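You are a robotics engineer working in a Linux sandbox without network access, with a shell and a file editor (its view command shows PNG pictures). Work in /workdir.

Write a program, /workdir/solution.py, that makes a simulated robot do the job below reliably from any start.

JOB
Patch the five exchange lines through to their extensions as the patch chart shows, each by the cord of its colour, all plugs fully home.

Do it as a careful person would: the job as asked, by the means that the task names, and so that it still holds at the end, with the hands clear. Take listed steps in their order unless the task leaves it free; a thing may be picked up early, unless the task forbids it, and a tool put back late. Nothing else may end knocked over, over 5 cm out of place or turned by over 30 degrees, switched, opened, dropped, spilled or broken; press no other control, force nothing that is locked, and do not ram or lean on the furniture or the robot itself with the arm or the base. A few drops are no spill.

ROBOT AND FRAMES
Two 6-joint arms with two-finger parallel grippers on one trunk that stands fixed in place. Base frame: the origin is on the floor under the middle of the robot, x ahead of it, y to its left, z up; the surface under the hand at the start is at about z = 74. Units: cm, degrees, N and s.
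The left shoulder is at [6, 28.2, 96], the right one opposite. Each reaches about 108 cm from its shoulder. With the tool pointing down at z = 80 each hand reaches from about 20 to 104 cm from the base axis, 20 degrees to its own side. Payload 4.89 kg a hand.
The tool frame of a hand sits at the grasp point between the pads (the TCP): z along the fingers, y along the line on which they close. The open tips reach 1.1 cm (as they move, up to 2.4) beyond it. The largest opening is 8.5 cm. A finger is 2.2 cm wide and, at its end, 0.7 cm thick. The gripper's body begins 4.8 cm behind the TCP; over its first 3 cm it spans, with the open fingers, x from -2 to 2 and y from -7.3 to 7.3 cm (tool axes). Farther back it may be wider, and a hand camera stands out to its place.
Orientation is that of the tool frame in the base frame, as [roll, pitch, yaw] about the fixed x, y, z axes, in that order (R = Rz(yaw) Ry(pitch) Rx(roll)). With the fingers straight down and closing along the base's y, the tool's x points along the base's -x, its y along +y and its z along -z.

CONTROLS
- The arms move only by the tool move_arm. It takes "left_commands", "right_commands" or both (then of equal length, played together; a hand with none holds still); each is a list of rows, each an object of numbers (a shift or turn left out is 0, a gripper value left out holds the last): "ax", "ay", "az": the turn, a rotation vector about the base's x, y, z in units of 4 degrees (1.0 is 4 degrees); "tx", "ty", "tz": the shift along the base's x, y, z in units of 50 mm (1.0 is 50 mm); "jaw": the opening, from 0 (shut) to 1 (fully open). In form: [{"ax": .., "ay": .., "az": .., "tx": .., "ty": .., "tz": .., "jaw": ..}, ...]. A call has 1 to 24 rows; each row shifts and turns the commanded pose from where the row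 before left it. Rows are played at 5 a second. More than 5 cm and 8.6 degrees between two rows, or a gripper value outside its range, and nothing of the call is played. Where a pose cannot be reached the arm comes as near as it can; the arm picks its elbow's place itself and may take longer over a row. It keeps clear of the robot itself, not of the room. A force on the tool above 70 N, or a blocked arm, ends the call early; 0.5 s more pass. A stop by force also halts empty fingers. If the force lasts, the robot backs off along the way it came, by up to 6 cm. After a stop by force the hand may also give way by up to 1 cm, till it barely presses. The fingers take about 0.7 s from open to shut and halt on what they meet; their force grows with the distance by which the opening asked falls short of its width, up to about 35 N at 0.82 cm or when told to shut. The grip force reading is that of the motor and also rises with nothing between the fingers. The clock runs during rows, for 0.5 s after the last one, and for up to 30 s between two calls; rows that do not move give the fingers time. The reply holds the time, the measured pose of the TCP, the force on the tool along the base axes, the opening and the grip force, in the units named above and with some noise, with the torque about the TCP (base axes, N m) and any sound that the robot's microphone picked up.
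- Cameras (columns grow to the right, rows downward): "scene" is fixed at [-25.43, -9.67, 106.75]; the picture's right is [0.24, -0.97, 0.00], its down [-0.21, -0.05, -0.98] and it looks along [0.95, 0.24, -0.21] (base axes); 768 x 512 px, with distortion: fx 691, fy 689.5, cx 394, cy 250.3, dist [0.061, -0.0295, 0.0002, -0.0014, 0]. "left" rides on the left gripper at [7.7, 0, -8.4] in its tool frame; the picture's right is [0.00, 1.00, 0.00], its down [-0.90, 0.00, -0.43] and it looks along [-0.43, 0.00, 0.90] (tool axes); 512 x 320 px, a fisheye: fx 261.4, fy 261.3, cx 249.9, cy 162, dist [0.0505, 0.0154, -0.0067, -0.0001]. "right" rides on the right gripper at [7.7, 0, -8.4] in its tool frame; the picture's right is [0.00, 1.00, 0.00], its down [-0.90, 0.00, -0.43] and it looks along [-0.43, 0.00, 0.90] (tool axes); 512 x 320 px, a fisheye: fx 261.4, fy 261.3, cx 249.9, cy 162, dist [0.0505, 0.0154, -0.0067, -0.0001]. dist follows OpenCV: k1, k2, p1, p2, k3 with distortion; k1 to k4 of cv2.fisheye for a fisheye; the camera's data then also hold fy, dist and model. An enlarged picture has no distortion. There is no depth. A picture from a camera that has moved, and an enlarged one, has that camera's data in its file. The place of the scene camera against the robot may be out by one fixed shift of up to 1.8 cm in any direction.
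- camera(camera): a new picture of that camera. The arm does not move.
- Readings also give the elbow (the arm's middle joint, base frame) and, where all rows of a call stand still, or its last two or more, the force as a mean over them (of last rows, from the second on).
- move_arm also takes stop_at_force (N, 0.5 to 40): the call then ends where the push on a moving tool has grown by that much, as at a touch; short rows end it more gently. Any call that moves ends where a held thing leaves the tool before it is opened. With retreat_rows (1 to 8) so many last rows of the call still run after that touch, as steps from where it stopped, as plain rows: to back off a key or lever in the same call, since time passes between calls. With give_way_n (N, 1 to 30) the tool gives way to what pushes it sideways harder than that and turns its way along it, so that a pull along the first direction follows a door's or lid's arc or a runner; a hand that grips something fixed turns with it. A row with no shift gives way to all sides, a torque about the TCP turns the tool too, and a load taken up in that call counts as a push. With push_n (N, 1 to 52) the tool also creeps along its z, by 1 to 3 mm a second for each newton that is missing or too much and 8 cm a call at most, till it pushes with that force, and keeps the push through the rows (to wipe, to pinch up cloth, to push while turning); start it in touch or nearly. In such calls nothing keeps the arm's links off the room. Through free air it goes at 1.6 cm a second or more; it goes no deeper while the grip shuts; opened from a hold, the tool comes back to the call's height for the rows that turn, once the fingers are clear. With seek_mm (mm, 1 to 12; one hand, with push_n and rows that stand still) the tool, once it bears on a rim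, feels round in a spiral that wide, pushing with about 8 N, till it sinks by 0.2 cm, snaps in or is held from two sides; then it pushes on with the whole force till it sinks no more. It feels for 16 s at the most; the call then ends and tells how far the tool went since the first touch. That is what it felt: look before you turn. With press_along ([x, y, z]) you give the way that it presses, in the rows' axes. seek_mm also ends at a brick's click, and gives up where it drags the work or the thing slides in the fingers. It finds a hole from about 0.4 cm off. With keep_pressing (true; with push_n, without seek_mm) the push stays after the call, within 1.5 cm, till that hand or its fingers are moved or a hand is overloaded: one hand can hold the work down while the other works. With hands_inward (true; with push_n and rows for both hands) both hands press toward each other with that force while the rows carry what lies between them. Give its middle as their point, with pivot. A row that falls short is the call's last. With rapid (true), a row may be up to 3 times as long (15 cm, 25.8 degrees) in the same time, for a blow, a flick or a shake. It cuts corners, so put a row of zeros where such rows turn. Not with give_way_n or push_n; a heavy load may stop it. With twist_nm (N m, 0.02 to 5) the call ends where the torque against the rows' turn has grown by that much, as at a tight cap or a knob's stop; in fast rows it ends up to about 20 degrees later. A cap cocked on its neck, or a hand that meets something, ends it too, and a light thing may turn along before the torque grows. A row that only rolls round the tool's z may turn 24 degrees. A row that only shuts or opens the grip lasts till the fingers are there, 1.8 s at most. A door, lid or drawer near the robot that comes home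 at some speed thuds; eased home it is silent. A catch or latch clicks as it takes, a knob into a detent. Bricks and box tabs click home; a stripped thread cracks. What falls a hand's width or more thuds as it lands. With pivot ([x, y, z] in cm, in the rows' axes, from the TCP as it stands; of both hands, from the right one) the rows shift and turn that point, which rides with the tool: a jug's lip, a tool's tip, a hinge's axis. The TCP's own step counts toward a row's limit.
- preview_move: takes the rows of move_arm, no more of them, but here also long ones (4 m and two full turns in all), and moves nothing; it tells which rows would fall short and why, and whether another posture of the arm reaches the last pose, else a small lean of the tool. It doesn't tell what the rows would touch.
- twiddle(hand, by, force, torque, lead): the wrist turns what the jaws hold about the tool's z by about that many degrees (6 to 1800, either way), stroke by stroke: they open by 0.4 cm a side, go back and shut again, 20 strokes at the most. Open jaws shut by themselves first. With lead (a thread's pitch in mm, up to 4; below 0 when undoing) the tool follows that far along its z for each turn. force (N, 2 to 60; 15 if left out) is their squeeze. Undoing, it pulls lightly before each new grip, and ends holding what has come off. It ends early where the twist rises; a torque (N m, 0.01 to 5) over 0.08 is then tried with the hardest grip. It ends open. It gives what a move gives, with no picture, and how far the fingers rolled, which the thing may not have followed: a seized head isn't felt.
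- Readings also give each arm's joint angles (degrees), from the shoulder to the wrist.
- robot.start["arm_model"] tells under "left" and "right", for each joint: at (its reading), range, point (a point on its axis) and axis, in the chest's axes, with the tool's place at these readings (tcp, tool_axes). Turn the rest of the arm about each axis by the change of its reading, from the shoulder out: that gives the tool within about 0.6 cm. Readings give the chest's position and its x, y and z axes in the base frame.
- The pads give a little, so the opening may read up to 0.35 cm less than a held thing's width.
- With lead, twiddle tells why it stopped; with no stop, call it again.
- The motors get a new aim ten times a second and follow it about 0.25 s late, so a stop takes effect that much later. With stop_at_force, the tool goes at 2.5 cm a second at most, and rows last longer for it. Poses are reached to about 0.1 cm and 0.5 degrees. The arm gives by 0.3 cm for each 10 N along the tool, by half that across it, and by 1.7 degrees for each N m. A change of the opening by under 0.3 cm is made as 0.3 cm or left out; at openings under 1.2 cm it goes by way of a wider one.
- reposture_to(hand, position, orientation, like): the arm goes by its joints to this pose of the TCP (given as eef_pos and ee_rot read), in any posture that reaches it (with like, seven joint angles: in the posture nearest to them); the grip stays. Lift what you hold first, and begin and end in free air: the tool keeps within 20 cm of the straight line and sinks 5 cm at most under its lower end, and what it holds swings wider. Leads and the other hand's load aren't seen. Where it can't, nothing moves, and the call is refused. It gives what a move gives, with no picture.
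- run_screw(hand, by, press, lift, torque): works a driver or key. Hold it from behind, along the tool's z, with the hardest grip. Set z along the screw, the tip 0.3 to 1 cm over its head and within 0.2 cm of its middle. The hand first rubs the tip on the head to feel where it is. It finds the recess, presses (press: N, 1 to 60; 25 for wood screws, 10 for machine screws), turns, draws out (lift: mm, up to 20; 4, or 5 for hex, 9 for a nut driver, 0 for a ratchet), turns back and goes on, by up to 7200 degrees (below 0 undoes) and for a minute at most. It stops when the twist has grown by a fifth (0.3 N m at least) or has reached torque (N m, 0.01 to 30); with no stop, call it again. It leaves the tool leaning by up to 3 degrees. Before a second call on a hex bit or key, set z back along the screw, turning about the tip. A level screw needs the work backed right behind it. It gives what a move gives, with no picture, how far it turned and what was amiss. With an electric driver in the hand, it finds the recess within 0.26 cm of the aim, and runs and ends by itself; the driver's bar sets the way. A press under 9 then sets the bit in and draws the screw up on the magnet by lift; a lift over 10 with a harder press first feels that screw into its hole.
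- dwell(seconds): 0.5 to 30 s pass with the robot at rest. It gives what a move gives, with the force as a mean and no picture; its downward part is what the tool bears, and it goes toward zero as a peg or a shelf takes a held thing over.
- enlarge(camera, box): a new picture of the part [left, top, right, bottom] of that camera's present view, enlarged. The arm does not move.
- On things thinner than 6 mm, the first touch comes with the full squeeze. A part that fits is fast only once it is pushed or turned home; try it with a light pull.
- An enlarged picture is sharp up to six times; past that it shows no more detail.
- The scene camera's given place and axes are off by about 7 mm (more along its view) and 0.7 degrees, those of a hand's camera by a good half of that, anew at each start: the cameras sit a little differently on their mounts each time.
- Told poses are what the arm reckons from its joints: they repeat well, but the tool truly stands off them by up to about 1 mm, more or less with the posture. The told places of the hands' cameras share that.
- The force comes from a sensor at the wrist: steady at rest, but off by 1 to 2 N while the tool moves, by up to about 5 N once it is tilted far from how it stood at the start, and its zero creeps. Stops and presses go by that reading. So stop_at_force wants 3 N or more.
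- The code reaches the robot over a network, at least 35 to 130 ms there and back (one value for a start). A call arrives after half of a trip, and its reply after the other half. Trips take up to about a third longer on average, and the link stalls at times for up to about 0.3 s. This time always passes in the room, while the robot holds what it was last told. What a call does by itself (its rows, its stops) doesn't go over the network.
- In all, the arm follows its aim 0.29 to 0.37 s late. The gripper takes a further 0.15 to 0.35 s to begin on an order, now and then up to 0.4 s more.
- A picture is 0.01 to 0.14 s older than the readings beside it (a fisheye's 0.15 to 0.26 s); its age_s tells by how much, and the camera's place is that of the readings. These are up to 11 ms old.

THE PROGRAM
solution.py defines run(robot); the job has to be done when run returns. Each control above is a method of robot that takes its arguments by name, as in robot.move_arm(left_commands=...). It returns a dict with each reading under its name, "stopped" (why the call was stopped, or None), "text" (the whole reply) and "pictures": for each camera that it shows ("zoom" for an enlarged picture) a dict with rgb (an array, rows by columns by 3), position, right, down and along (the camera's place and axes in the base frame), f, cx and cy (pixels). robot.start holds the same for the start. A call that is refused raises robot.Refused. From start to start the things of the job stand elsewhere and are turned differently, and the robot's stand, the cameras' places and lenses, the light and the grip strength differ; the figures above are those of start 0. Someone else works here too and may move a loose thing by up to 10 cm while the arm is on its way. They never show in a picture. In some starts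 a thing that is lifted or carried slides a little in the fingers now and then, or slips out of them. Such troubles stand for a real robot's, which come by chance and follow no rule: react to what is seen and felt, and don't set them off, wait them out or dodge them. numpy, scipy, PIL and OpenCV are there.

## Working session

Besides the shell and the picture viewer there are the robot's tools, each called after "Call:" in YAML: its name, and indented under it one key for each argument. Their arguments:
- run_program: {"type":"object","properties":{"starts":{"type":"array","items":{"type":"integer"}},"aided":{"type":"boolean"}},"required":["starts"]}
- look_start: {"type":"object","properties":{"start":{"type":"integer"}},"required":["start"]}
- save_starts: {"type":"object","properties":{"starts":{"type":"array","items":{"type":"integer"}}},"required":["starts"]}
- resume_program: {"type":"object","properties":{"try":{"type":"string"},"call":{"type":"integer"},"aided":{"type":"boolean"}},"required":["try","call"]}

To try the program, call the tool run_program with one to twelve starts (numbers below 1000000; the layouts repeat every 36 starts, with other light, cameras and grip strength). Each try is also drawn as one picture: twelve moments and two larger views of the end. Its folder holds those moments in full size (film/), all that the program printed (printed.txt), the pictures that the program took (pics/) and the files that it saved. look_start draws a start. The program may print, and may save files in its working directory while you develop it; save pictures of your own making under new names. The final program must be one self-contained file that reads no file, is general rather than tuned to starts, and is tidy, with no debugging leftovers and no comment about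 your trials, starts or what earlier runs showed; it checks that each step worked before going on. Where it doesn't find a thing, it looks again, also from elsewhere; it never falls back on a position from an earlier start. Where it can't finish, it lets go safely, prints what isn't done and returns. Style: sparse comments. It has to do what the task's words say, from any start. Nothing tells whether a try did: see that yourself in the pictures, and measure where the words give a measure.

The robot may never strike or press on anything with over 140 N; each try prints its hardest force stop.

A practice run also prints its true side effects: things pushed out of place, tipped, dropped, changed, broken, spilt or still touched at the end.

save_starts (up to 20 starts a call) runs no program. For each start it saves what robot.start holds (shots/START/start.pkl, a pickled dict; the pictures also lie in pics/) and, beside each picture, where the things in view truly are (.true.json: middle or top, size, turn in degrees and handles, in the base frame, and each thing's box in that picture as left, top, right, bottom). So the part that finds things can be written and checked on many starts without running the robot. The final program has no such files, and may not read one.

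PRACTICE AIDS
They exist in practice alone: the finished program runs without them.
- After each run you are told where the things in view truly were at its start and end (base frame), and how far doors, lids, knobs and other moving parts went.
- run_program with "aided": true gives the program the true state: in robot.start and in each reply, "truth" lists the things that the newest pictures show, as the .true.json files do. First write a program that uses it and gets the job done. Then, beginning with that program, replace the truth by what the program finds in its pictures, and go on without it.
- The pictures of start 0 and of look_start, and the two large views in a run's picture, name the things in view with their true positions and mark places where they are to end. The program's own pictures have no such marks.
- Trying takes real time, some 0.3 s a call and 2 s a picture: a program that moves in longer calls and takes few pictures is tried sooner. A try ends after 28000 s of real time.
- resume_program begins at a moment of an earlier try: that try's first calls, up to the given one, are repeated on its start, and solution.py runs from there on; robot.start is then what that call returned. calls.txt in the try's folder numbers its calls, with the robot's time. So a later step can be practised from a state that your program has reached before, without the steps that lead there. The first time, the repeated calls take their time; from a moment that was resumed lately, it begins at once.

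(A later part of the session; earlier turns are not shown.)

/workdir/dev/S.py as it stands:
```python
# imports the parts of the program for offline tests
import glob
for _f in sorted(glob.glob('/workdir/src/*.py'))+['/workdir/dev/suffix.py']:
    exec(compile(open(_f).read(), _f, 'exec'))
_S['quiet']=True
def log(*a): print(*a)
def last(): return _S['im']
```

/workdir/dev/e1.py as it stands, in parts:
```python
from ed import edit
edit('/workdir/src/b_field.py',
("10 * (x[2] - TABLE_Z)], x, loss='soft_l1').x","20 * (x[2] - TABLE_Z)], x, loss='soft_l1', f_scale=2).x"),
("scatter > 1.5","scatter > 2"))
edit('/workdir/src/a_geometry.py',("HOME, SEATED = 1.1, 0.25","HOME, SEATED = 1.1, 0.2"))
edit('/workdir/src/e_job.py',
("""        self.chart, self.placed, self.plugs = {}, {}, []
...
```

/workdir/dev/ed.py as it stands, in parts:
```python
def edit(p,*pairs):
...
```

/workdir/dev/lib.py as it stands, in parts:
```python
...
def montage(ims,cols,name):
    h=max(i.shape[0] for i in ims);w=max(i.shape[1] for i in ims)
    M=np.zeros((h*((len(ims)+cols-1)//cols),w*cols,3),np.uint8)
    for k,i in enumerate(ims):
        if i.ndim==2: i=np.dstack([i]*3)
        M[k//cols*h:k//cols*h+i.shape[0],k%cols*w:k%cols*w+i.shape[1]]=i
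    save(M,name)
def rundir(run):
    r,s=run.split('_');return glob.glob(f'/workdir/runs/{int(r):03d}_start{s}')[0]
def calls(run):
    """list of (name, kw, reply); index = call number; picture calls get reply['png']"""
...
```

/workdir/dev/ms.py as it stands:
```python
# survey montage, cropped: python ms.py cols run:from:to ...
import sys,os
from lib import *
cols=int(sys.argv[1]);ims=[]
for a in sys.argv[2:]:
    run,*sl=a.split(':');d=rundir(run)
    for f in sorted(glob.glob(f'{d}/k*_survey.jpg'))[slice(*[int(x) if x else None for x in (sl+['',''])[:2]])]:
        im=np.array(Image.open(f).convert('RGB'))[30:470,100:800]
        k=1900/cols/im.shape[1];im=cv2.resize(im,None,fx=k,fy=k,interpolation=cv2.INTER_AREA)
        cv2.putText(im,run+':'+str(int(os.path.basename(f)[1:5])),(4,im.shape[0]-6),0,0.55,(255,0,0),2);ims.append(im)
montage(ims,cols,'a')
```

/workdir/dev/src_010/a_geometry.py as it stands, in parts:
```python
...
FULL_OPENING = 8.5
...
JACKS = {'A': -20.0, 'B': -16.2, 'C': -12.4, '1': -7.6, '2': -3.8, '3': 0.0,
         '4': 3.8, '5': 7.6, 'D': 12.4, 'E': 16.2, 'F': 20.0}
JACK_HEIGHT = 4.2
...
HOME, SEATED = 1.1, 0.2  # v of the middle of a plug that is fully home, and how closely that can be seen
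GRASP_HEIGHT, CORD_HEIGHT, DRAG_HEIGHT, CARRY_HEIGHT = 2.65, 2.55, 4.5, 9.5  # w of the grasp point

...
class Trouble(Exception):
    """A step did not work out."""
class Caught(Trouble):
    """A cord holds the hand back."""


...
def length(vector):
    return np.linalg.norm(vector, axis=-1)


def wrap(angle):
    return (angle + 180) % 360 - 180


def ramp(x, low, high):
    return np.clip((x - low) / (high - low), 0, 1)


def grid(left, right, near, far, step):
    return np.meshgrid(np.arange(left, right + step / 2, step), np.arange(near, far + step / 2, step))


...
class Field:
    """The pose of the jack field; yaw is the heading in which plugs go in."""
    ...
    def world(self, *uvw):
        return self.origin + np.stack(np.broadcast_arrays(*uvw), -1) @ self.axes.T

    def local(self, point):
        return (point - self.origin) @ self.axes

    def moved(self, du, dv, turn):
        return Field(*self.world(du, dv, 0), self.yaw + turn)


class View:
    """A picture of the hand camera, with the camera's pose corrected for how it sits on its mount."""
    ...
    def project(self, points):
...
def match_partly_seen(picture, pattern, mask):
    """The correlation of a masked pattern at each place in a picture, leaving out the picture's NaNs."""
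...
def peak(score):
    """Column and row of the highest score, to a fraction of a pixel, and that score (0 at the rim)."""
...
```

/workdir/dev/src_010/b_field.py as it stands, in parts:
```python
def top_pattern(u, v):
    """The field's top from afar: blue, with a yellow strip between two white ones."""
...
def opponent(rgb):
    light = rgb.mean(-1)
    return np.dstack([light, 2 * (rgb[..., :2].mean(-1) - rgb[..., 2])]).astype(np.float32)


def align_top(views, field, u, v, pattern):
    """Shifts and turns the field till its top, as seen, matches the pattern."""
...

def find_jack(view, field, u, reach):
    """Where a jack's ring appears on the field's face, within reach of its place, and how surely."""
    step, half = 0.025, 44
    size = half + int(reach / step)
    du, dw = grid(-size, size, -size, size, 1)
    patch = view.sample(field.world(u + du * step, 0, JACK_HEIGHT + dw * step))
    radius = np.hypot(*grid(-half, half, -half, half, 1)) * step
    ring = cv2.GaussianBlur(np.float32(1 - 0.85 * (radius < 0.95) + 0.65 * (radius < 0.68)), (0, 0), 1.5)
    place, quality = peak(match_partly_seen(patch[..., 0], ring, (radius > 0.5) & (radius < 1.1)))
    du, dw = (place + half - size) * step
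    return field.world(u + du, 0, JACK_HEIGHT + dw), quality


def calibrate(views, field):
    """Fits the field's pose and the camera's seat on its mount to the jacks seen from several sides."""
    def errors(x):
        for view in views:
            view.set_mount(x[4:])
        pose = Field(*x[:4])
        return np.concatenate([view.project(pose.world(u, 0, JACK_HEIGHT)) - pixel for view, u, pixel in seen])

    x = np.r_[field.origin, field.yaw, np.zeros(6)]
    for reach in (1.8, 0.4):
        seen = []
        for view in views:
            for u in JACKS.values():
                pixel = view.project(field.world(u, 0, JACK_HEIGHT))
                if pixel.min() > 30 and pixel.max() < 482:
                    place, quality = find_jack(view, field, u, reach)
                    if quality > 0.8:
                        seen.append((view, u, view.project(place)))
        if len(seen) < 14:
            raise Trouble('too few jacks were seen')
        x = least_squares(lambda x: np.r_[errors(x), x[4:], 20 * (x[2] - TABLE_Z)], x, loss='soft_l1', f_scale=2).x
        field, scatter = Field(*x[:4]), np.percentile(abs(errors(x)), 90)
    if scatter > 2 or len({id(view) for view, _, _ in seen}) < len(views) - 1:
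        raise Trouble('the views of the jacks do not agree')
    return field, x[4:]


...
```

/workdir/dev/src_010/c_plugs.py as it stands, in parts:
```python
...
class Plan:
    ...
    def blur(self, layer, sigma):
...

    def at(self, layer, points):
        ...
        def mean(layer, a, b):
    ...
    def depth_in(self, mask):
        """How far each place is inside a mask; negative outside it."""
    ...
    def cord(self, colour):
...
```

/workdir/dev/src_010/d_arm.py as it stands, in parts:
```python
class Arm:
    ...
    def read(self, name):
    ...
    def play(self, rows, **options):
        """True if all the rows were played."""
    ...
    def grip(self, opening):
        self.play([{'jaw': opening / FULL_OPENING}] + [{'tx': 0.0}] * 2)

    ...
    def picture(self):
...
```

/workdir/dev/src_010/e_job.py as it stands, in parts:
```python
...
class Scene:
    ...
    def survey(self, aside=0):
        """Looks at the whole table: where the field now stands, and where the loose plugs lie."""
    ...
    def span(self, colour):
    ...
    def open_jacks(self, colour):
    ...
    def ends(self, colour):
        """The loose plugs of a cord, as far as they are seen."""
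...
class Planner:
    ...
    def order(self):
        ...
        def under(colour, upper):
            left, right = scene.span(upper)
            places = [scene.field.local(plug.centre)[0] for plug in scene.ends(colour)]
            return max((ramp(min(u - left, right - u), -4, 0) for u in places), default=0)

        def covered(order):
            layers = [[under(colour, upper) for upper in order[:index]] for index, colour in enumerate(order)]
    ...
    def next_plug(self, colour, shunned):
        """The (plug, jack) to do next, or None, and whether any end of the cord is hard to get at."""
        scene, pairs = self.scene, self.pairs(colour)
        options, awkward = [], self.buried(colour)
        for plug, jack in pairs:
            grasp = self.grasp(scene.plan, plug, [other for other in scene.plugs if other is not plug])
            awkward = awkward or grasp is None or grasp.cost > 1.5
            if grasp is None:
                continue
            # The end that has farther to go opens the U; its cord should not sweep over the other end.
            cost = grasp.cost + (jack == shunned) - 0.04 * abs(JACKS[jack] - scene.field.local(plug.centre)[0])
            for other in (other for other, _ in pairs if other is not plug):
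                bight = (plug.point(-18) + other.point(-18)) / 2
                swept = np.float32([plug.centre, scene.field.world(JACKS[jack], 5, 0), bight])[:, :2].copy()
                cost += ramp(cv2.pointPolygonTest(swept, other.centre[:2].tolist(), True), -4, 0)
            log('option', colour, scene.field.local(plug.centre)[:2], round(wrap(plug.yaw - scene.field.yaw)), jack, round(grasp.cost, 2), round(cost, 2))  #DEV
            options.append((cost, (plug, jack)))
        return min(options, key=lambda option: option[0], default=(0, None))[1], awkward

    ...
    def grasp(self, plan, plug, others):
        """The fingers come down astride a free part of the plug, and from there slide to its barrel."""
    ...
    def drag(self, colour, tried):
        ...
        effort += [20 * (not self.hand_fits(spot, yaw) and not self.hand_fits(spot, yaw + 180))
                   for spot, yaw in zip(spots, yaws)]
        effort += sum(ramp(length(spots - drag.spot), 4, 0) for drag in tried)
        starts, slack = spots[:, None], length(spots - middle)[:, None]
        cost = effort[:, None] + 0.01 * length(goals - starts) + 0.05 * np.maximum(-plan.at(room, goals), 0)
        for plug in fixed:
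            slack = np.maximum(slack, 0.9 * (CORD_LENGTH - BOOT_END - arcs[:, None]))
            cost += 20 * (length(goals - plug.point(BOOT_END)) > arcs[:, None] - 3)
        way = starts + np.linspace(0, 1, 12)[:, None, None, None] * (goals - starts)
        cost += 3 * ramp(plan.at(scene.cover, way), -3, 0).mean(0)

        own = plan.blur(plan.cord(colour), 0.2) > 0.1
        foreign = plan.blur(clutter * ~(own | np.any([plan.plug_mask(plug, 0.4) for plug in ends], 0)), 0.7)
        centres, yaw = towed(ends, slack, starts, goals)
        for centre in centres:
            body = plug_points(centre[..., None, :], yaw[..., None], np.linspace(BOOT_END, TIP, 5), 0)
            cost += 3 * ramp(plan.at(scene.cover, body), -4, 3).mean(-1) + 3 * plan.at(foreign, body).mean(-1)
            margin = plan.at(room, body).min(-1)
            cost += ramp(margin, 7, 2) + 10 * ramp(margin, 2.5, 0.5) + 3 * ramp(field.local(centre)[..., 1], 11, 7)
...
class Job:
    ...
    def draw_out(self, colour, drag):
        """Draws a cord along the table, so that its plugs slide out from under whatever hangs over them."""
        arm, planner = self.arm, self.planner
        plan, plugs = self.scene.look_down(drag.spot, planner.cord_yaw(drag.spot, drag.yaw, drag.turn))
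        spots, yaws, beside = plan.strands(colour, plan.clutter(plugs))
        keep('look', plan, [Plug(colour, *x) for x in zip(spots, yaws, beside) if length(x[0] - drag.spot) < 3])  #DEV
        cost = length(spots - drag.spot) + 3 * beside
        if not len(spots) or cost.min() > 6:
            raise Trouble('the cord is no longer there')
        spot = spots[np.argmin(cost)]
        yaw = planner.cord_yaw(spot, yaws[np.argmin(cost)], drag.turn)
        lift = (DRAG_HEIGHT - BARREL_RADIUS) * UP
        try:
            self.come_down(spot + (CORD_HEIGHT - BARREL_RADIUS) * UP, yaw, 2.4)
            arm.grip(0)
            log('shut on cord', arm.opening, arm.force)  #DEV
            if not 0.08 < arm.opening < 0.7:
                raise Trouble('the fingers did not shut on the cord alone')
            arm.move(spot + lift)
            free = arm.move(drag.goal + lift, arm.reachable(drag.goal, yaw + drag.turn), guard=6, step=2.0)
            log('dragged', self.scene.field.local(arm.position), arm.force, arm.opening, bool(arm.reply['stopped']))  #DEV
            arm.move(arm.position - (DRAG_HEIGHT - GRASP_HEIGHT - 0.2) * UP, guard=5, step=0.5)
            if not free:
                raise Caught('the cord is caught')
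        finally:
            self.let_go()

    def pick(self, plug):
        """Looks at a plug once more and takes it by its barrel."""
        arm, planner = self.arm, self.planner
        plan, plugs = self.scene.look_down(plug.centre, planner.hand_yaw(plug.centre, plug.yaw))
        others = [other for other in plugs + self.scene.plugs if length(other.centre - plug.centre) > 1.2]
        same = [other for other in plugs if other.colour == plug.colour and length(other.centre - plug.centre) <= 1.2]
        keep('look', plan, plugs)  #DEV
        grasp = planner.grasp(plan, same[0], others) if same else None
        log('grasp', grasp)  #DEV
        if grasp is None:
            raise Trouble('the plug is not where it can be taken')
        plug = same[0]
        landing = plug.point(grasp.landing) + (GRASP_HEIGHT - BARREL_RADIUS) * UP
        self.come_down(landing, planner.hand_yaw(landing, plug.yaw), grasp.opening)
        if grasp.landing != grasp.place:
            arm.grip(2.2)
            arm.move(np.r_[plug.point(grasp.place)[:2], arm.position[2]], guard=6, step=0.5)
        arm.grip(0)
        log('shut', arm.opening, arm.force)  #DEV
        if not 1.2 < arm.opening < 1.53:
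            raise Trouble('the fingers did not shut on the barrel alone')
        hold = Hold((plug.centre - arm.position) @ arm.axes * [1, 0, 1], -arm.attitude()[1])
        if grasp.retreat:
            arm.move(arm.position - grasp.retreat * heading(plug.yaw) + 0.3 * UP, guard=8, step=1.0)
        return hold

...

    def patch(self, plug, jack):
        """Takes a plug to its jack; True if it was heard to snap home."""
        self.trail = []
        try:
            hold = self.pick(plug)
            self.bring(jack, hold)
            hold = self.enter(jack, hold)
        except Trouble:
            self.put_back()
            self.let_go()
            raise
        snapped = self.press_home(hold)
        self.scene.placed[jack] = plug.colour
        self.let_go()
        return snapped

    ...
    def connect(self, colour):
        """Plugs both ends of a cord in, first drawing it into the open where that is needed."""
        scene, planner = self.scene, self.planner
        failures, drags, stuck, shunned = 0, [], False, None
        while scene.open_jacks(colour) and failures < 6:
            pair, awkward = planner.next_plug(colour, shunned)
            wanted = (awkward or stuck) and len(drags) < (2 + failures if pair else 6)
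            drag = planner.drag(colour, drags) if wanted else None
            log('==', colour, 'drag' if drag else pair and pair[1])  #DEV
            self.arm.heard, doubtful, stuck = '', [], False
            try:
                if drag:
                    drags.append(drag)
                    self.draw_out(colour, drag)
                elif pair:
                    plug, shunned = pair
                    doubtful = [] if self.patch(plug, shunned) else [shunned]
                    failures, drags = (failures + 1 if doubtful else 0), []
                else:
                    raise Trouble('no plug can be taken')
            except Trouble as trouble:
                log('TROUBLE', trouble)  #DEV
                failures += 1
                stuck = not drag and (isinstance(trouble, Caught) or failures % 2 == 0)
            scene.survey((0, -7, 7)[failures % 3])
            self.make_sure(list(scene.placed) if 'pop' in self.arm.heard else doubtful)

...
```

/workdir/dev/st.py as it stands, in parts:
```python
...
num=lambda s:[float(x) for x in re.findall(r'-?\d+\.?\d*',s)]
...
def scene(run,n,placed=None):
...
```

View /workdir/view/a.png

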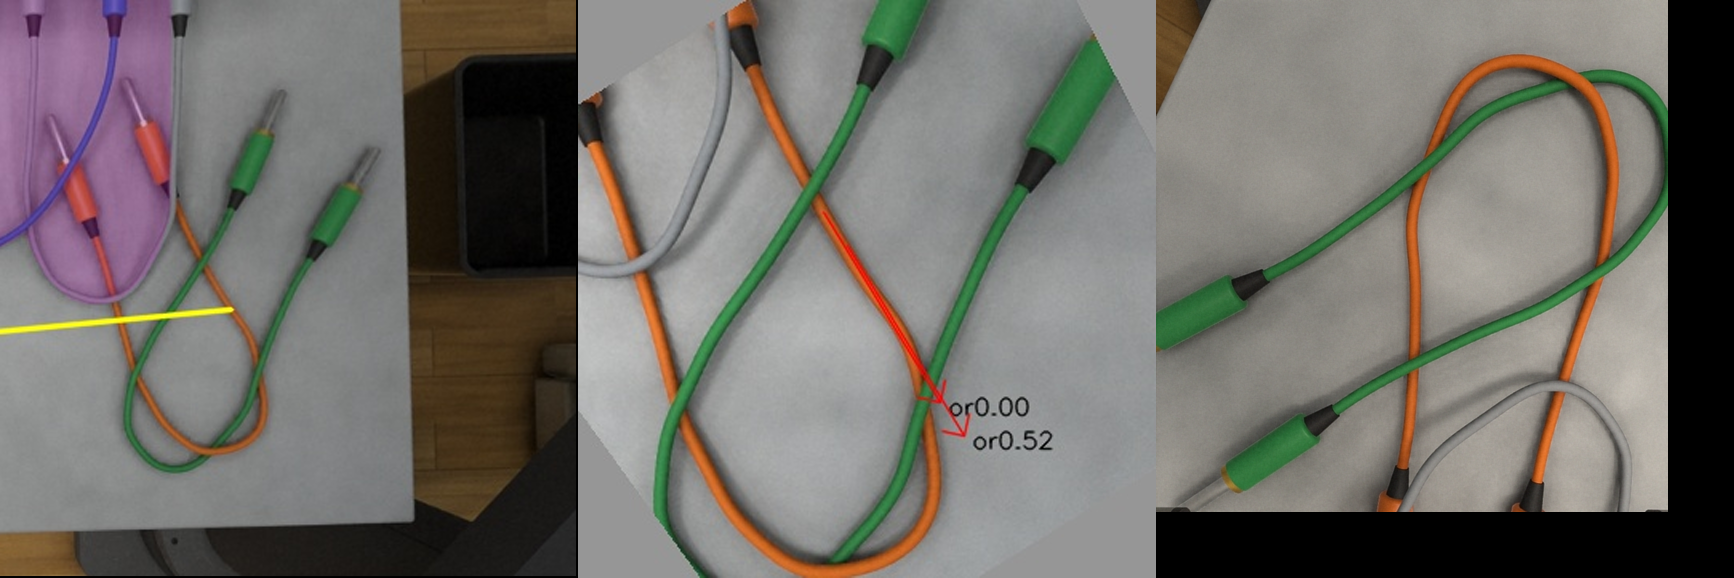

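```bash
cd /workdir; grep -vE ' (hold|marks|ring|gapmark|down|push|eased|gap) ' runs/010_start18/log.txt | awk '$1>=300 || $1<42' | cut -c1-130; echo; awk '$1>=248 && $1<=276' runs/010_start19/log.txt | cut -c1-150; cd dev; python ms.py 4 10_18:6:15 10_15:9:12
```

```text
5 9 search [63.42 -4.54 74.  ] 309.5140660168422 0.8981403708457947
17 29 trouble <run_path>.Trouble: too few jacks were seen

20 33 search [63.56 -4.19 74.  ] 309.36217012505887 0.8937777280807495
32 53 field [63.02 -3.98 73.99] -50.392057565384505 [ 0.13 -0.34  0.49  0.23 -0.23  0.03]
34 56 chart 12345 [[0.32, 0.99], [0.5, 0.99], [0.52, 0.99], [0.07, 0.99], [0.51, 0.98]]
34 56 chart ABCDEF [[0.65, 0.99], [-0.04, 0.98], [0.65, 1.0], [0.58, 0.99], [0.67, 0.98]]
41 59 survey [0.03 0.01 0.  ] 0.11 0.98
41 59 {'blue': ('1', 'D'), 'orange': ('2', 'A'), 'green': ('3', 'F'), 'brown': ('4', 'C'), 'grey': ('5', 'E')} ('grey', 'blue', 'b
41 59 option grey [-4.54 10.11] 4 5 0.0 0.51
41 59 option grey [0.78 9.29] 4 E 0.0 -0.62
41 59 == grey E
303 550 survey [-0.04  0.01  0.  ] -0.03 0.99
303 550 option green [17.46 11.02] 7 3 0.18 -0.52
303 550 option green [22.73 10.91] 11 F 0.01 0.08
303 550 == green 3
305 556 grasp Grasp(landing=3.6, opening=2.4, place=-1.1, retreat=0.0, cost=2.943127155303955)
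312 572 shut 1.41 [-1.   0.2  0.9]
313 575 carry [17.56 12.14  9.51] [-1.9 -0.1  0.3] 1.41 None
314 583 carry [1.65 9.28 9.45] [-4.4 -2.4 -0.1] 1.41 stopped in row 9 (left hand): the force on the tool changed by as much as was
318 598 TROUBLE the cord is caught
325 601 survey [-0.   -0.01  0.  ] 0.04 0.99
325 601 option green [17.26 11.  ] 6 3 0.17 0.48
325 601 option green [22.36 10.93] -3 F 0.3 0.5
325 601 drag [17.  22.8] [-31.  26.] 0.7 13.0 [array([-17.64,  28.25]), array([-20.15,  21.32])]
325 601 == green drag
332 618 shut on cord 0.35 [-1.3  0.3  2. ]
335 641 dragged [-30.94  26.     4.45] [-2.  -0.9  0.5] 0.35 False
345 650 survey [-0. -0.  0.] -0.01 0.99
345 650 option green [-19.19  22.67] -69 3 0.0 0.23
345 650 option green [-11.48  27.95] -75 F 0.0 -0.64
345 650 == green F
347 656 grasp Grasp(landing=-1.4, opening=2.4, place=-1.4, retreat=0.0, cost=0.0)
352 668 shut 1.44 [-1.7  0.1  1.4]
353 671 carry [-12.69  28.35   9.51] [-1.1  0.1  0.7] 1.44 None
354 688 carry [19.85  9.    9.55] [-1.2  0.   1.3] 1.44 None
355 690 carry [20.05  7.7   6.15] [-0.9  0.4  1.1] 1.44 None
360 696 enter 0.96 [3.   0.93 2.2 ] stopped in row 12 (left hand): the force on the tool changed by as much as was asked; the comm
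372 711 survey [0.04 0.02 0.  ] 0.02 0.99
372 711 option green [-5.21 19.74] 70 3 2.18 1.97
372 711 drag [ 5.2 23.4] [15. 28.] 0.11 28.7 [array([ 4.84, 23.7 ])]
372 711 == green drag
379 728 shut on cord 0.35 [-0.9 -0.4  2.1]
381 735 dragged [14.95 28.01  4.51] [-1.5  0.6  1.7] 0.35 False
391 744 survey [-0.01 -0.01  0.  ] 0.0 0.99
391 744 option green [ 5.27 22.45] 81 3 0.0 -0.21
391 744 == green 3
393 750 grasp Grasp(landing=-1.4, opening=2.4, place=-1.4, retreat=0.0, cost=0.0)
398 761 shut 1.44 [-0.9 -0.3  1.3]
399 765 carry [ 6.56 22.61  9.49] [-1.1 -0.5  1. ] 1.41 None
400 772 carry [0.03 8.98 9.5 ] [-1.7  0.3  0.9] 1.44 None
401 774 carry [0.01 7.7  6.12] [-1.3  0.3  1.4] 1.41 None
406 781 enter 1.34 [ 3.   -2.83  0.3 ] stopped in row 14 (left hand): the force on the tool changed by as much as was asked; the c
417 793 survey [-0.   -0.01  0.  ] -0.04 0.99

248 456 survey [0.   0.02 0.  ] -0.04 0.98
248 456 option orange [-8.19 17.6 ] -50 2 0.02 -0.16
248 456 == orange 2
250 462 grasp Grasp(landing=-1.7, opening=2.4, place=-1.7, retreat=np.float64(5.5), cost=0.008999999612569809)
254 471 down [-0.02 -0.02  0.37] [ 0.4 -0.3  1.8] stopped in row 8 (left hand): the force on the tool changed by as much as was asked; the commanded p
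255 473 shut 1.44 [-0.4 -0.1  0.4]
257 479 carry [-13.6   22.3    9.44] [ 0.3  0.6 -0.5] 1.44 None
258 487 carry [-3.77  8.9   9.63] [-0.3  0.4  0.2] 1.44 None
259 489 carry [-3.85  8.09  6.4 ] [0.  0.2 0.8] 1.44 None
261 490 marks [(np.float64(1.66), 0.93), (np.float64(-1.8), 0.0)]
267 508 TROUBLE the plug is not seen in the fingers
274 512 survey [ 0.01 -0.02  0.  ] 0.01 0.99
274 512 option orange [-6.94 21.63] -99 2 0.0 0.87
274 512 == orange 2
276 519 grasp Grasp(landing=-1.4, opening=2.4, place=-1.4, retreat=0.0, cost=0.0)
```

View /workdir/view/a.png

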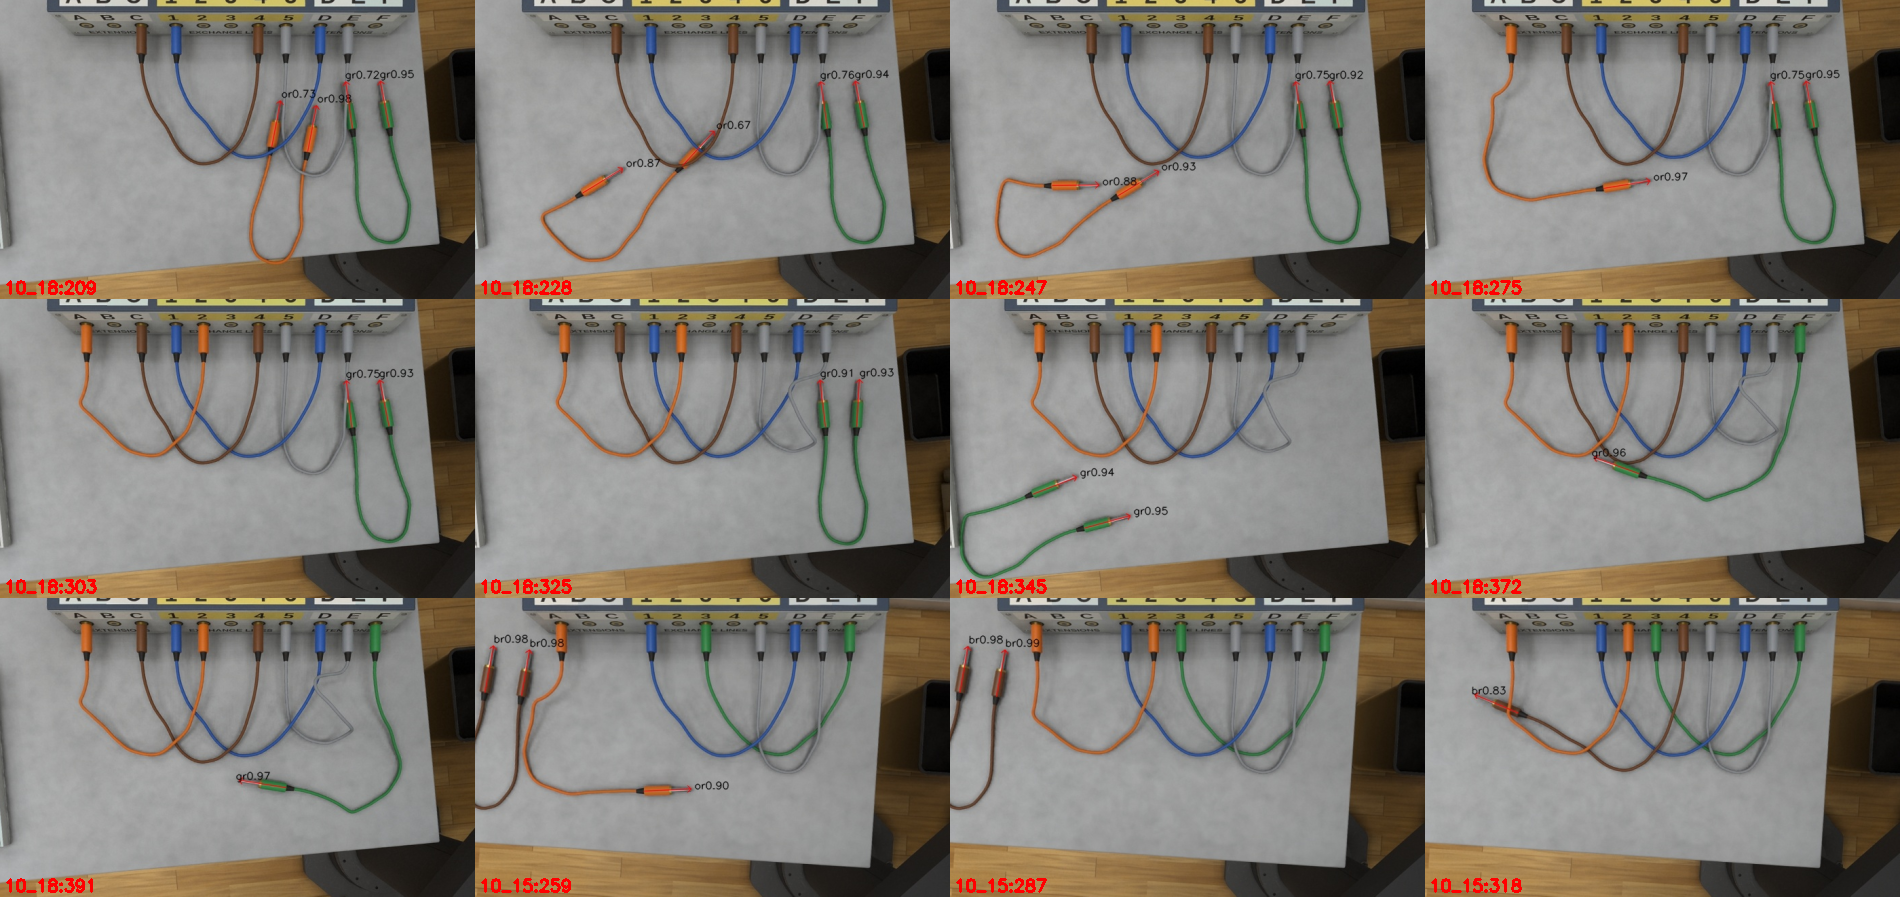

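```bash
cd /workdir/dev; cat > t19.py <<'E'
from st import *
C=lib.calls('10_18')
idx=[k for k in range(18) if C[k][0]=='enlarge'][-6:]
views=[View(lib.picture(C[k]),np.zeros(6)) for k in idx]
F=Field(63.42,-4.54,74,wrap(309.514))
for view in views:
    out=[]
    for u in JACKS.values():
        pixel=view.project(F.world(u,0,JACK_HEIGHT))
        if pixel.min()>30 and pixel.max()<482:
            p,q=find_jack(view,F,u,1.8);d=F.local(p)-[u,0,JACK_HEIGHT];out.append('%.1f,%.1f q%.2f'%(d[0],d[2],q))
    print(' | '.join(out))
lib.montage([cv2.resize(v.rgb.astype(np.uint8),None,fx=.6,fy=.6) for v in views],6,'a')
E
python t19.py
```

```text
-0.2,-0.0 q0.84 | -0.2,0.0 q0.86 | -0.1,0.0 q0.86 | 0.0,0.0 q0.86 | 0.1,0.0 q0.87
0.1,-0.2 q0.73 | 0.2,-0.2 q0.75 | 0.4,-0.1 q0.77 | 0.6,-0.1 q0.78 | 0.7,-0.1 q0.80
-1.0,-0.2 q0.58 | -0.8,-0.2 q0.60 | -0.6,-0.2 q0.62 | -0.3,-0.2 q0.62
-0.4,0.0 q0.64 | -0.2,0.0 q0.67 | -0.0,0.0 q0.68 | 0.1,0.0 q0.69 | 0.3,0.1 q0.70
0.3,-0.2 q0.65 | 0.5,-0.1 q0.70 | 0.6,-0.1 q0.71 | 0.8,-0.1 q0.74
-0.8,-0.1 q0.72 | -0.7,-0.1 q0.73 | -0.4,-0.1 q0.75 | -0.3,-0.1 q0.75 | -0.2,-0.1 q0.76
```

```bash
cd /workdir/dev; cat >> t19.py <<'E'
idx2=[k for k in range(33) if C[k][0]=='enlarge'][-6:]
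v2=[View(lib.picture(C[k]),np.zeros(6)) for k in idx2]
F=Field(63.56,-4.19,74,wrap(309.36));print()
for view in v2:
    out=[]
    for u in JACKS.values():
        pixel=view.project(F.world(u,0,JACK_HEIGHT))
        if pixel.min()>30 and pixel.max()<482:
            p,q=find_jack(view,F,u,1.8);d=F.local(p)-[u,0,JACK_HEIGHT];out.append('%.1f,%.1f q%.2f'%(d[0],d[2],q))
    print(' | '.join(out))
lib.montage([cv2.resize(v.rgb.astype(np.uint8),None,fx=.6,fy=.6) for v in views+v2],6,'a')
E
python t19.py | tail -6
```

```text
0.2,0.3 q0.88 | 0.2,0.3 q0.90 | 0.3,0.3 q0.90 | 0.3,0.3 q0.91 | 0.3,0.4 q0.92
0.4,-0.0 q0.78 | 0.5,0.0 q0.80 | 0.7,0.0 q0.83 | 0.8,0.1 q0.83 | 0.8,0.1 q0.86
-0.5,-0.1 q0.64 | -0.3,-0.0 q0.65 | -0.1,-0.0 q0.68 | 0.1,-0.0 q0.69
0.0,0.1 q0.70 | 0.2,0.1 q0.73 | 0.3,0.1 q0.74 | 0.5,0.2 q0.75 | 0.6,0.2 q0.77
0.5,0.0 q0.75 | 0.7,0.1 q0.79 | 0.8,0.1 q0.81 | 0.9,0.1 q0.83
-0.2,0.2 q0.80 | -0.1,0.2 q0.81 | 0.0,0.2 q0.83 | 0.1,0.2 q0.84 | 0.2,0.2 q0.86
```

View /workdir/view/a.png

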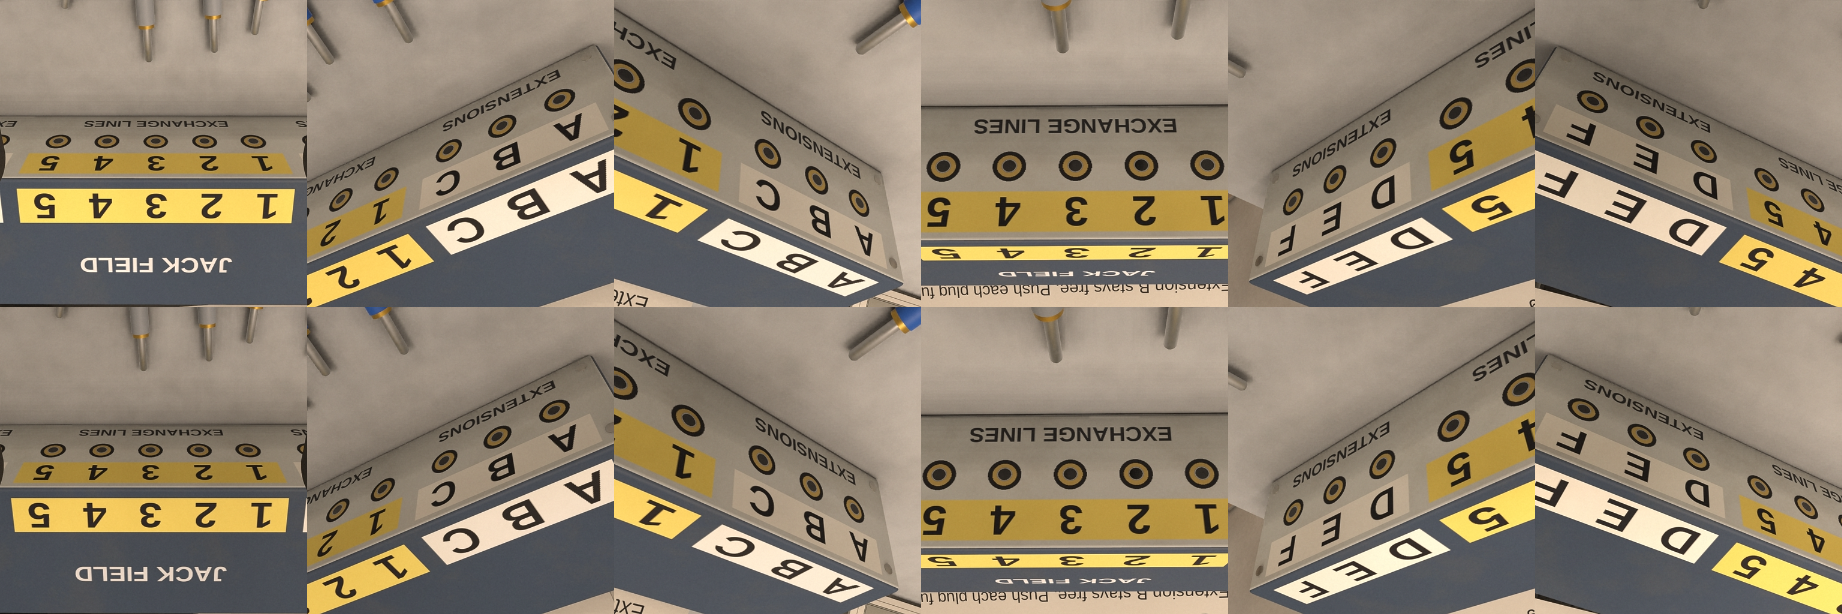

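```bash
cd /workdir/dev; cat > e2.py <<'E'
from ed import edit
edit('/workdir/src/b_field.py',
("for reach in (1.8, 0.4):","for reach, sure in ((1.8, 0.45), (1.2, 0.65), (0.4, 0.75)):"),
("if quality > 0.8:\n                        seen","if quality > sure:\n                        seen"),
("if len(seen) < 14:","if len(seen) < 12:"))
edit('/workdir/src/a_geometry.py',
('"""A cord holds the hand back."""','"""A cord is in the way or holds the hand back."""'),
("GRASP_HEIGHT, CORD_HEIGHT","CRAMPED = 1.5  # cost of a grasp at which the fingers may catch another cord\nGRASP_HEIGHT, CORD_HEIGHT"))
edit('/workdir/src/d_arm.py',
("self.play([{'jaw': opening / FULL_OPENING}]","self.play([{'jaw': min(opening / FULL_OPENING, 1.0)}]"))
edit('/workdir/src/e_job.py',
("grasp.cost > 1.5","grasp.cost > CRAMPED"),
("""            places = [scene.field.local(plug.centre)[0] for plug in scene.ends(colour)]
""","""            places = [scene.field.local(plug.centre)[0] for plug in scene.ends(colour)]
            # The first plug tows the second one towards the jacks.
            places += [np.clip(u, scene.span(colour)[1] - 21, scene.span(colour)[0] + 21) for u in places]
"""),
("""        way = starts + np.linspace(0, 1, 12)[:, None, None, None] * (goals - starts)
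        cost += 3 * ramp(plan.at(scene.cover, way), -3, 0).mean(0)
""","""        way = starts + np.linspace(0, 1, 24)[:, None, None, None] * (goals - starts)
        loose = sum(plan.cord(other) for other in scene.chart if other != colour and scene.open_jacks(other))
        cost += 3 * ramp(plan.at(scene.cover, way), -3, 0).mean(0)
        cost += 2 * ramp(plan.at(plan.depth_in(plan.blur(loose + 0 * room, 0.2) > 0.4), way), -1.5, -0.8).max(0)
"""),
("if not 0.08 < arm.opening < 0.7:","if not 0.08 < arm.opening < 0.55:"),
("def pick(self, plug):","def pick(self, plug, choosy):"),
("""            raise Trouble('the plug is not where it can be taken')
""","""            raise Trouble('the plug is not where it can be taken')
        if choosy and grasp.cost > CRAMPED:
            raise Caught('another cord lies too close to the plug')
"""),
("def patch(self, plug, jack):","def patch(self, plug, jack, choosy):"),
("hold = self.pick(plug)","hold = self.pick(plug, choosy)"),
(("        failures, drags, stuck, shunned = 0, [], False, None","            scene.survey((0, -7, 7)"),
"""        failures, patience, drags, stuck, shunned = 0, 2, [], False, None
        while scene.open_jacks(colour) and failures < 6:
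            pair, awkward = planner.next_plug(colour, shunned)
            wanted = (awkward or stuck) and (patience > 0 or not pair) and len(drags) < 7
            drag = planner.drag(colour, drags) if wanted else None
            log('==', colour, 'drag' if drag else pair and pair[1])  #DEV
            self.arm.heard, doubtful, stuck = '', [], False
            try:
                if drag:
                    patience -= 1
                    drags.append(drag)
                    self.draw_out(colour, drag)
                elif pair:
                    (plug, shunned), choosy, patience = pair, patience > 0 and not wanted and not failures, 2
                    doubtful = [] if self.patch(plug, shunned, choosy) else [shunned]
                    failures, drags = (failures + 1 if doubtful else 0), []
                else:
                    raise Trouble('no plug can be taken')
            except Trouble as trouble:
                log('TROUBLE', trouble)  #DEV
                failures += 1
                if drag:
                    patience *= not isinstance(trouble, Caught)
                else:
                    stuck = isinstance(trouble, Caught) or failures % 2 == 0
"""))
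E
cat ed.py; python e2.py; sed -n '/def connect/,/def prepare/p' ../src/e_job.py
cat > t20.py <<'E'
from st import *
import S,sys
S.log=lambda *a:None
rng=np.random.default_rng(0)
for run in sys.argv[1:]:
    C=lib.calls(run);L=open(lib.rundir(run)+'/log.txt').read().split('\n')
    fl=[l for l in L if ' field ' in l][0];n=int(fl.split()[0]);f=num(fl);F0=Field(*f[2:6])
    idx=[k for k in range(n+1) if C[k][0]=='enlarge'][-6:];out=[]
    for t in range(6):
        sh=rng.normal(0,[.35,.35,.6]);views=[]
        for k in idx:
            p=lib.picture(C[k]);p['position']=p['position']+np.column_stack([p['right'],p['down'],p['along']])@sh;views.append(View(p,np.zeros(6)))
        d=rng.normal(0,[.7,.7,1.])
        try: F,m=calibrate(views,Field(*F0.moved(*d).origin[:2],74,F0.yaw+d[2]));out.append('%.2f'%length(F.origin-F0.origin))
        except Trouble as e: out.append(f'FAIL({e}; {d} {sh})')
    print(run,*out)
E
python t20.py 10_18 10_2 10_3 10_13 10_15 10_16 10_17 10_19 9_1 9_7 9_8
```

```text
def edit(p,*pairs):
    s=open(p).read()
    for a,b in pairs:
        if isinstance(a,tuple):
            i=s.index(a[0]);j=s.index(a[1],i) if a[1] else len(s);s=s[:i]+b+s[j:]
        else:
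            assert s.count(a)==1,(p,a,s.count(a));s=s.replace(a,b)
    open(p,'w').write(s)
    def connect(self, colour):
        """Plugs both ends of a cord in, first drawing it into the open where that is needed."""
        scene, planner = self.scene, self.planner
        failures, patience, drags, stuck, shunned = 0, 2, [], False, None
        while scene.open_jacks(colour) and failures < 6:
            pair, awkward = planner.next_plug(colour, shunned)
            wanted = (awkward or stuck) and (patience > 0 or not pair) and len(drags) < 7
            drag = planner.drag(colour, drags) if wanted else None
            log('==', colour, 'drag' if drag else pair and pair[1])  #DEV
            self.arm.heard, doubtful, stuck = '', [], False
            try:
                if drag:
                    patience -= 1
                    drags.append(drag)
                    self.draw_out(colour, drag)
                elif pair:
                    (plug, shunned), choosy, patience = pair, patience > 0 and not wanted and not failures, 2
                    doubtful = [] if self.patch(plug, shunned, choosy) else [shunned]
                    failures, drags = (failures + 1 if doubtful else 0), []
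                else:
                    raise Trouble('no plug can be taken')
            except Trouble as trouble:
                log('TROUBLE', trouble)  #DEV
                failures += 1
                if drag:
                    patience *= not isinstance(trouble, Caught)
                else:
                    stuck = isinstance(trouble, Caught) or failures % 2 == 0
            scene.survey((0, -7, 7)[failures % 3])
            self.make_sure(list(scene.placed) if 'pop' in self.arm.heard else doubtful)

    def prepare(self):
10_18 0.01 0.01 0.01 0.01 0.01 0.01
10_2 0.00 0.01 0.01 0.00 0.00 0.01
10_3 0.01 0.01 0.01 0.01 0.01 0.01
10_13 0.01 0.00 0.01 0.01 0.01 0.01
10_15 0.01 0.01 0.01 0.01 0.00 FAIL(too few jacks were seen; [ 0.72 -1.35 -0.24] [ 0.21 -0.05 -0.88])
10_16 0.01 0.01 0.01 FAIL(too few jacks were seen; [-0.43 -1.12  0.73] [-0.17  0.21 -0.4 ]) 0.01 0.01
10_17 FAIL(too few jacks were seen; [ 2.15 -0.05 -2.02] [-0.   -0.2  -0.52]) 0.01 0.01 FAIL(too few jacks were seen; [-0.67 -2.17 -1.14] [-0.44 -0.41 -1.06]) 0.01 0.01
10_19 0.00 0.00 0.00 0.00 0.00 FAIL(too few jacks were seen; [ 0.08 -0.75 -1.  ] [-0.08 -0.19 -1.76])
9_1 0.01 0.01 3.80 0.01 0.01 0.01
9_7 0.10 0.10 0.10 0.10 FAIL(too few jacks were seen; [ 1.42 -0.28 -0.88] [ 0.59  0.22 -0.92]) 0.10
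9_8 0.03 0.03 0.03 0.03 0.03 0.03
```

```bash
cd /workdir/dev; cat > e3.py <<'E'
from ed import edit
edit('/workdir/src/b_field.py',
("def find_jack(view, field, u, reach):","def find_jack(view, field, u, reach, scales=(1.0,)):"),
("""    radius = np.hypot(*grid(-half, half, -half, half, 1)) * step
    ring = cv2.GaussianBlur(np.float32(1 - 0.85 * (radius < 0.95) + 0.65 * (radius < 0.68)), (0, 0), 1.5)
    place, quality = peak(match_partly_seen(patch[..., 0], ring, (radius > 0.5) & (radius < 1.1)))
""","""    matches = []
    for scale in scales:
        radius = np.hypot(*grid(-half, half, -half, half, 1)) * step / scale
        ring = cv2.GaussianBlur(np.float32(1 - 0.85 * (radius < 0.95) + 0.65 * (radius < 0.68)), (0, 0), 1.5)
        matches.append(peak(match_partly_seen(patch[..., 0], ring, (radius > 0.5) & (radius < 1.1))))
    place, quality = max(matches, key=lambda match: match[1])
"""),
("""    for reach, sure in ((1.8, 0.45), (1.2, 0.65), (0.4, 0.75)):
""","""    for reach, scales in ((1.8, (0.9, 0.95, 1.0, 1.05, 1.1)), (0.8, (1.0,)), (0.4, (1.0,))):
"""),
("find_jack(view, field, u, reach)\n                    if quality > sure:","find_jack(view, field, u, reach, scales)\n                    if quality > 0.7:"),
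("""    x = np.r_[field.origin, field.yaw, np.zeros(6)]
""","""    top = grid(-23.2, 23.2, -6, 0, 0.2)
    field, _ = align_top(views, field, *top, opponent(top_pattern(*top)))
    x = np.r_[field.origin, field.yaw, np.zeros(6)]
"""))
E
python e3.py; time python t20.py 10_18 10_2 10_3 10_13 10_15 10_16 10_17 10_19 9_1 9_7 9_8
```

```text
10_18 0.01 0.01 0.01 0.01 0.01 0.01
10_2 0.00 0.01 0.01 0.00 0.00 0.01
10_3 0.01 FAIL(too few jacks were seen; [-0.44 -0.26 -1.09] [0.02 0.7  0.11]) 0.01 0.01 0.01 0.01
10_13 0.01 0.00 0.01 0.01 0.01 0.01
10_15 0.01 0.01 0.01 0.01 0.00 0.01
10_16 0.01 0.01 0.01 0.01 0.01 0.01
10_17 0.01 0.01 0.01 0.01 0.01 0.01
10_19 0.00 0.00 0.00 0.00 0.00 0.00
9_1 0.01 0.01 0.01 0.01 0.01 0.01
9_7 0.10 0.10 0.10 0.10 FAIL(too few jacks were seen; [ 1.42 -0.28 -0.88] [ 0.59  0.22 -0.92]) 0.10
9_8 0.03 0.03 0.03 0.03 0.03 0.03
real	1m25.140s
user	1m22.058s
sys	0m3.160s
```

```bash
cd /workdir/dev; cat > t21.py <<'E'
from st import *
for run,d,sh in (('10_3',[-0.44,-0.26,-1.09],[0.02,0.7,0.11]),('9_7',[1.42,-0.28,-0.88],[0.59,0.22,-0.92])):
    C=lib.calls(run);L=open(lib.rundir(run)+'/log.txt').read().split('\n')
    fl=[l for l in L if ' field ' in l][0];n=int(fl.split()[0]);f=num(fl);F0=Field(*f[2:6]);print(f[6:])
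    views=[]
    for k in [k for k in range(n+1) if C[k][0]=='enlarge'][-6:]:
        p=lib.picture(C[k]);p['position']=p['position']+np.column_stack([p['right'],p['down'],p['along']])@np.array(sh);views.append(View(p,np.zeros(6)))
    F=Field(*F0.moved(*d).origin[:2],74,F0.yaw+d[2]);top=grid(-23.2,23.2,-6,0,.2)
    F,q=align_top(views,F,*top,opponent(top_pattern(*top)));print(F0.local(F.origin),F.yaw-F0.yaw,q)
    for view in views:
        out=[]
        for u in JACKS.values():
            pixel=view.project(F.world(u,0,JACK_HEIGHT))
            if pixel.min()>30 and pixel.max()<482:
                p,q=find_jack(view,F,u,1.8,(.9,.95,1,1.05,1.1));dd=F.local(p)-[u,0,JACK_HEIGHT];out.append('%.1f,%.1f q%.2f'%(dd[0],dd[2],q))
        print(' | '.join(out))
E
python t21.py; cd ..; for r in runs/009_start* runs/010_start*; do python - $r <<'E'
import sys,re,numpy as np
L=open(sys.argv[1]+'/log.txt').read().split('\n');num=lambda s:[float(x) for x in re.findall(r'-?\d+\.?\d*',s)]
f=num([l for l in L if ' field ' in l][0]);s=num([l for l in L if ' search ' in l][0]);y=np.radians(f[5]);d=np.array(s[2:4])-f[2:4]
print('%.1f,%.1f[%.1f %.1f %.1f]'%(d@[np.sin(y),-np.cos(y)],-d@[np.cos(y),np.sin(y)],*f[6:9]),end='  ')
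E
done
```

```text
[-0.02, -0.27, -0.24, -0.32, 0.32, -0.88]
[ 1.22 -1.94 -0.04] -2.7220856298473706 0.5790975093841553
-1.4,0.6 q0.33 | -1.1,0.8 q0.41 | -1.0,1.1 q0.46 | -0.7,-1.7 q0.94 | -0.5,-1.5 q0.93
-0.3,-0.7 q0.31 | 0.2,0.5 q0.54 | 0.7,0.7 q0.71 | 1.1,0.8 q0.32 | 1.4,0.9 q0.39
-0.1,1.3 q0.55 | 0.6,1.5 q0.74 | 1.7,1.5 q0.25 | 1.7,-1.4 q0.83
-1.7,-0.0 q0.95 | -1.4,-0.0 q0.96 | -1.1,0.0 q0.94 | -0.9,0.0 q0.94 | -0.8,0.1 q0.93
-0.1,-0.6 q0.95 | 0.1,-0.4 q0.93 | 0.1,-0.3 q0.95 | 0.2,-0.2 q0.95
1.4,-1.0 q0.95 | 1.7,-0.8 q0.95 | 0.5,0.3 q0.24 | -1.8,-0.6 q0.91 | -1.6,-0.4 q0.94 | -1.5,-0.3 q0.95
[0.02, -0.44, 0.17, 0.37, -0.24, -0.71]
[ 1.81 -1.61  0.36] -0.11785940314260301 0.7158333659172058
-1.6,0.2 q0.22 | 1.2,-0.7 q0.96 | 1.4,-0.8 q0.95 | 1.7,-0.9 q0.96 | 1.7,-0.8 q0.23 | 1.8,1.7 q0.00
0.1,0.3 q0.28 | -1.8,-0.6 q0.97 | -1.5,-0.7 q0.96 | -1.0,-0.7 q0.96 | -0.7,-0.8 q0.96
-0.8,-1.5 q0.65 | -0.2,1.7 q0.75 | 1.5,-1.7 q0.59 | 1.0,-1.7 q0.60
0.9,-0.4 q0.93 | 1.3,-0.5 q0.92 | 1.7,-0.5 q0.93 | 0.1,0.3 q0.28
0.0,0.4 q0.28 | 0.1,0.4 q0.22 | -1.4,-0.5 q0.95 | -1.0,-0.6 q0.96 | -0.7,-0.6 q0.95
-0.6,-1.1 q0.91 | -0.2,-1.2 q0.90 | 1.3,-1.3 q0.89 | 0.7,-1.4 q0.87 | 1.1,-1.5 q0.85
0.4,0.8[0.4 0.4 0.2]  0.6,-0.2[0.1 -0.2 -1.0]  0.6,0.2[0.3 -0.2 -0.0]  0.2,0.6[0.0 0.1 -0.8]  0.1,-0.4[-0.2 0.1 0.0]  -0.7,0.2[-0.4 0.1 -0.6]  0.7,0.5[-0.2 -0.0 0.1]  0.3,0.7[-0.1 0.2 -0.5]  -0.1,0.3[-0.2 -0.2 0.3]  -0.1,-0.7[0.0 -0.4 0.2]  -0.2,-0.5[-0.6 -0.3 -0.4]  0.5,0.1[0.5 -0.3 -0.3]  -0.3,-0.5[-0.1 -0.1 0.1]  -0.2,0.3[-0.1 0.1 0.0]  -0.1,-0.1[0.1 -0.3 -0.1]  0.4,0.2[-0.0 0.2 -0.5]  -0.6,0.2[-0.2 0.1 0.3]  0.3,-0.0[0.0 0.1 0.0]  0.0,-0.7[0.1 -0.3 0.5]  0.1,0.2[-0.2 -0.1 -0.5]  0.7,0.7[0.4 0.5 0.6]  0.4,-0.1[-0.0 -0.3 -0.2]  -0.7,0.2[-0.5 0.1 -0.6]  -0.1,0.3[-0.1 -0.1 0.2]  
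```

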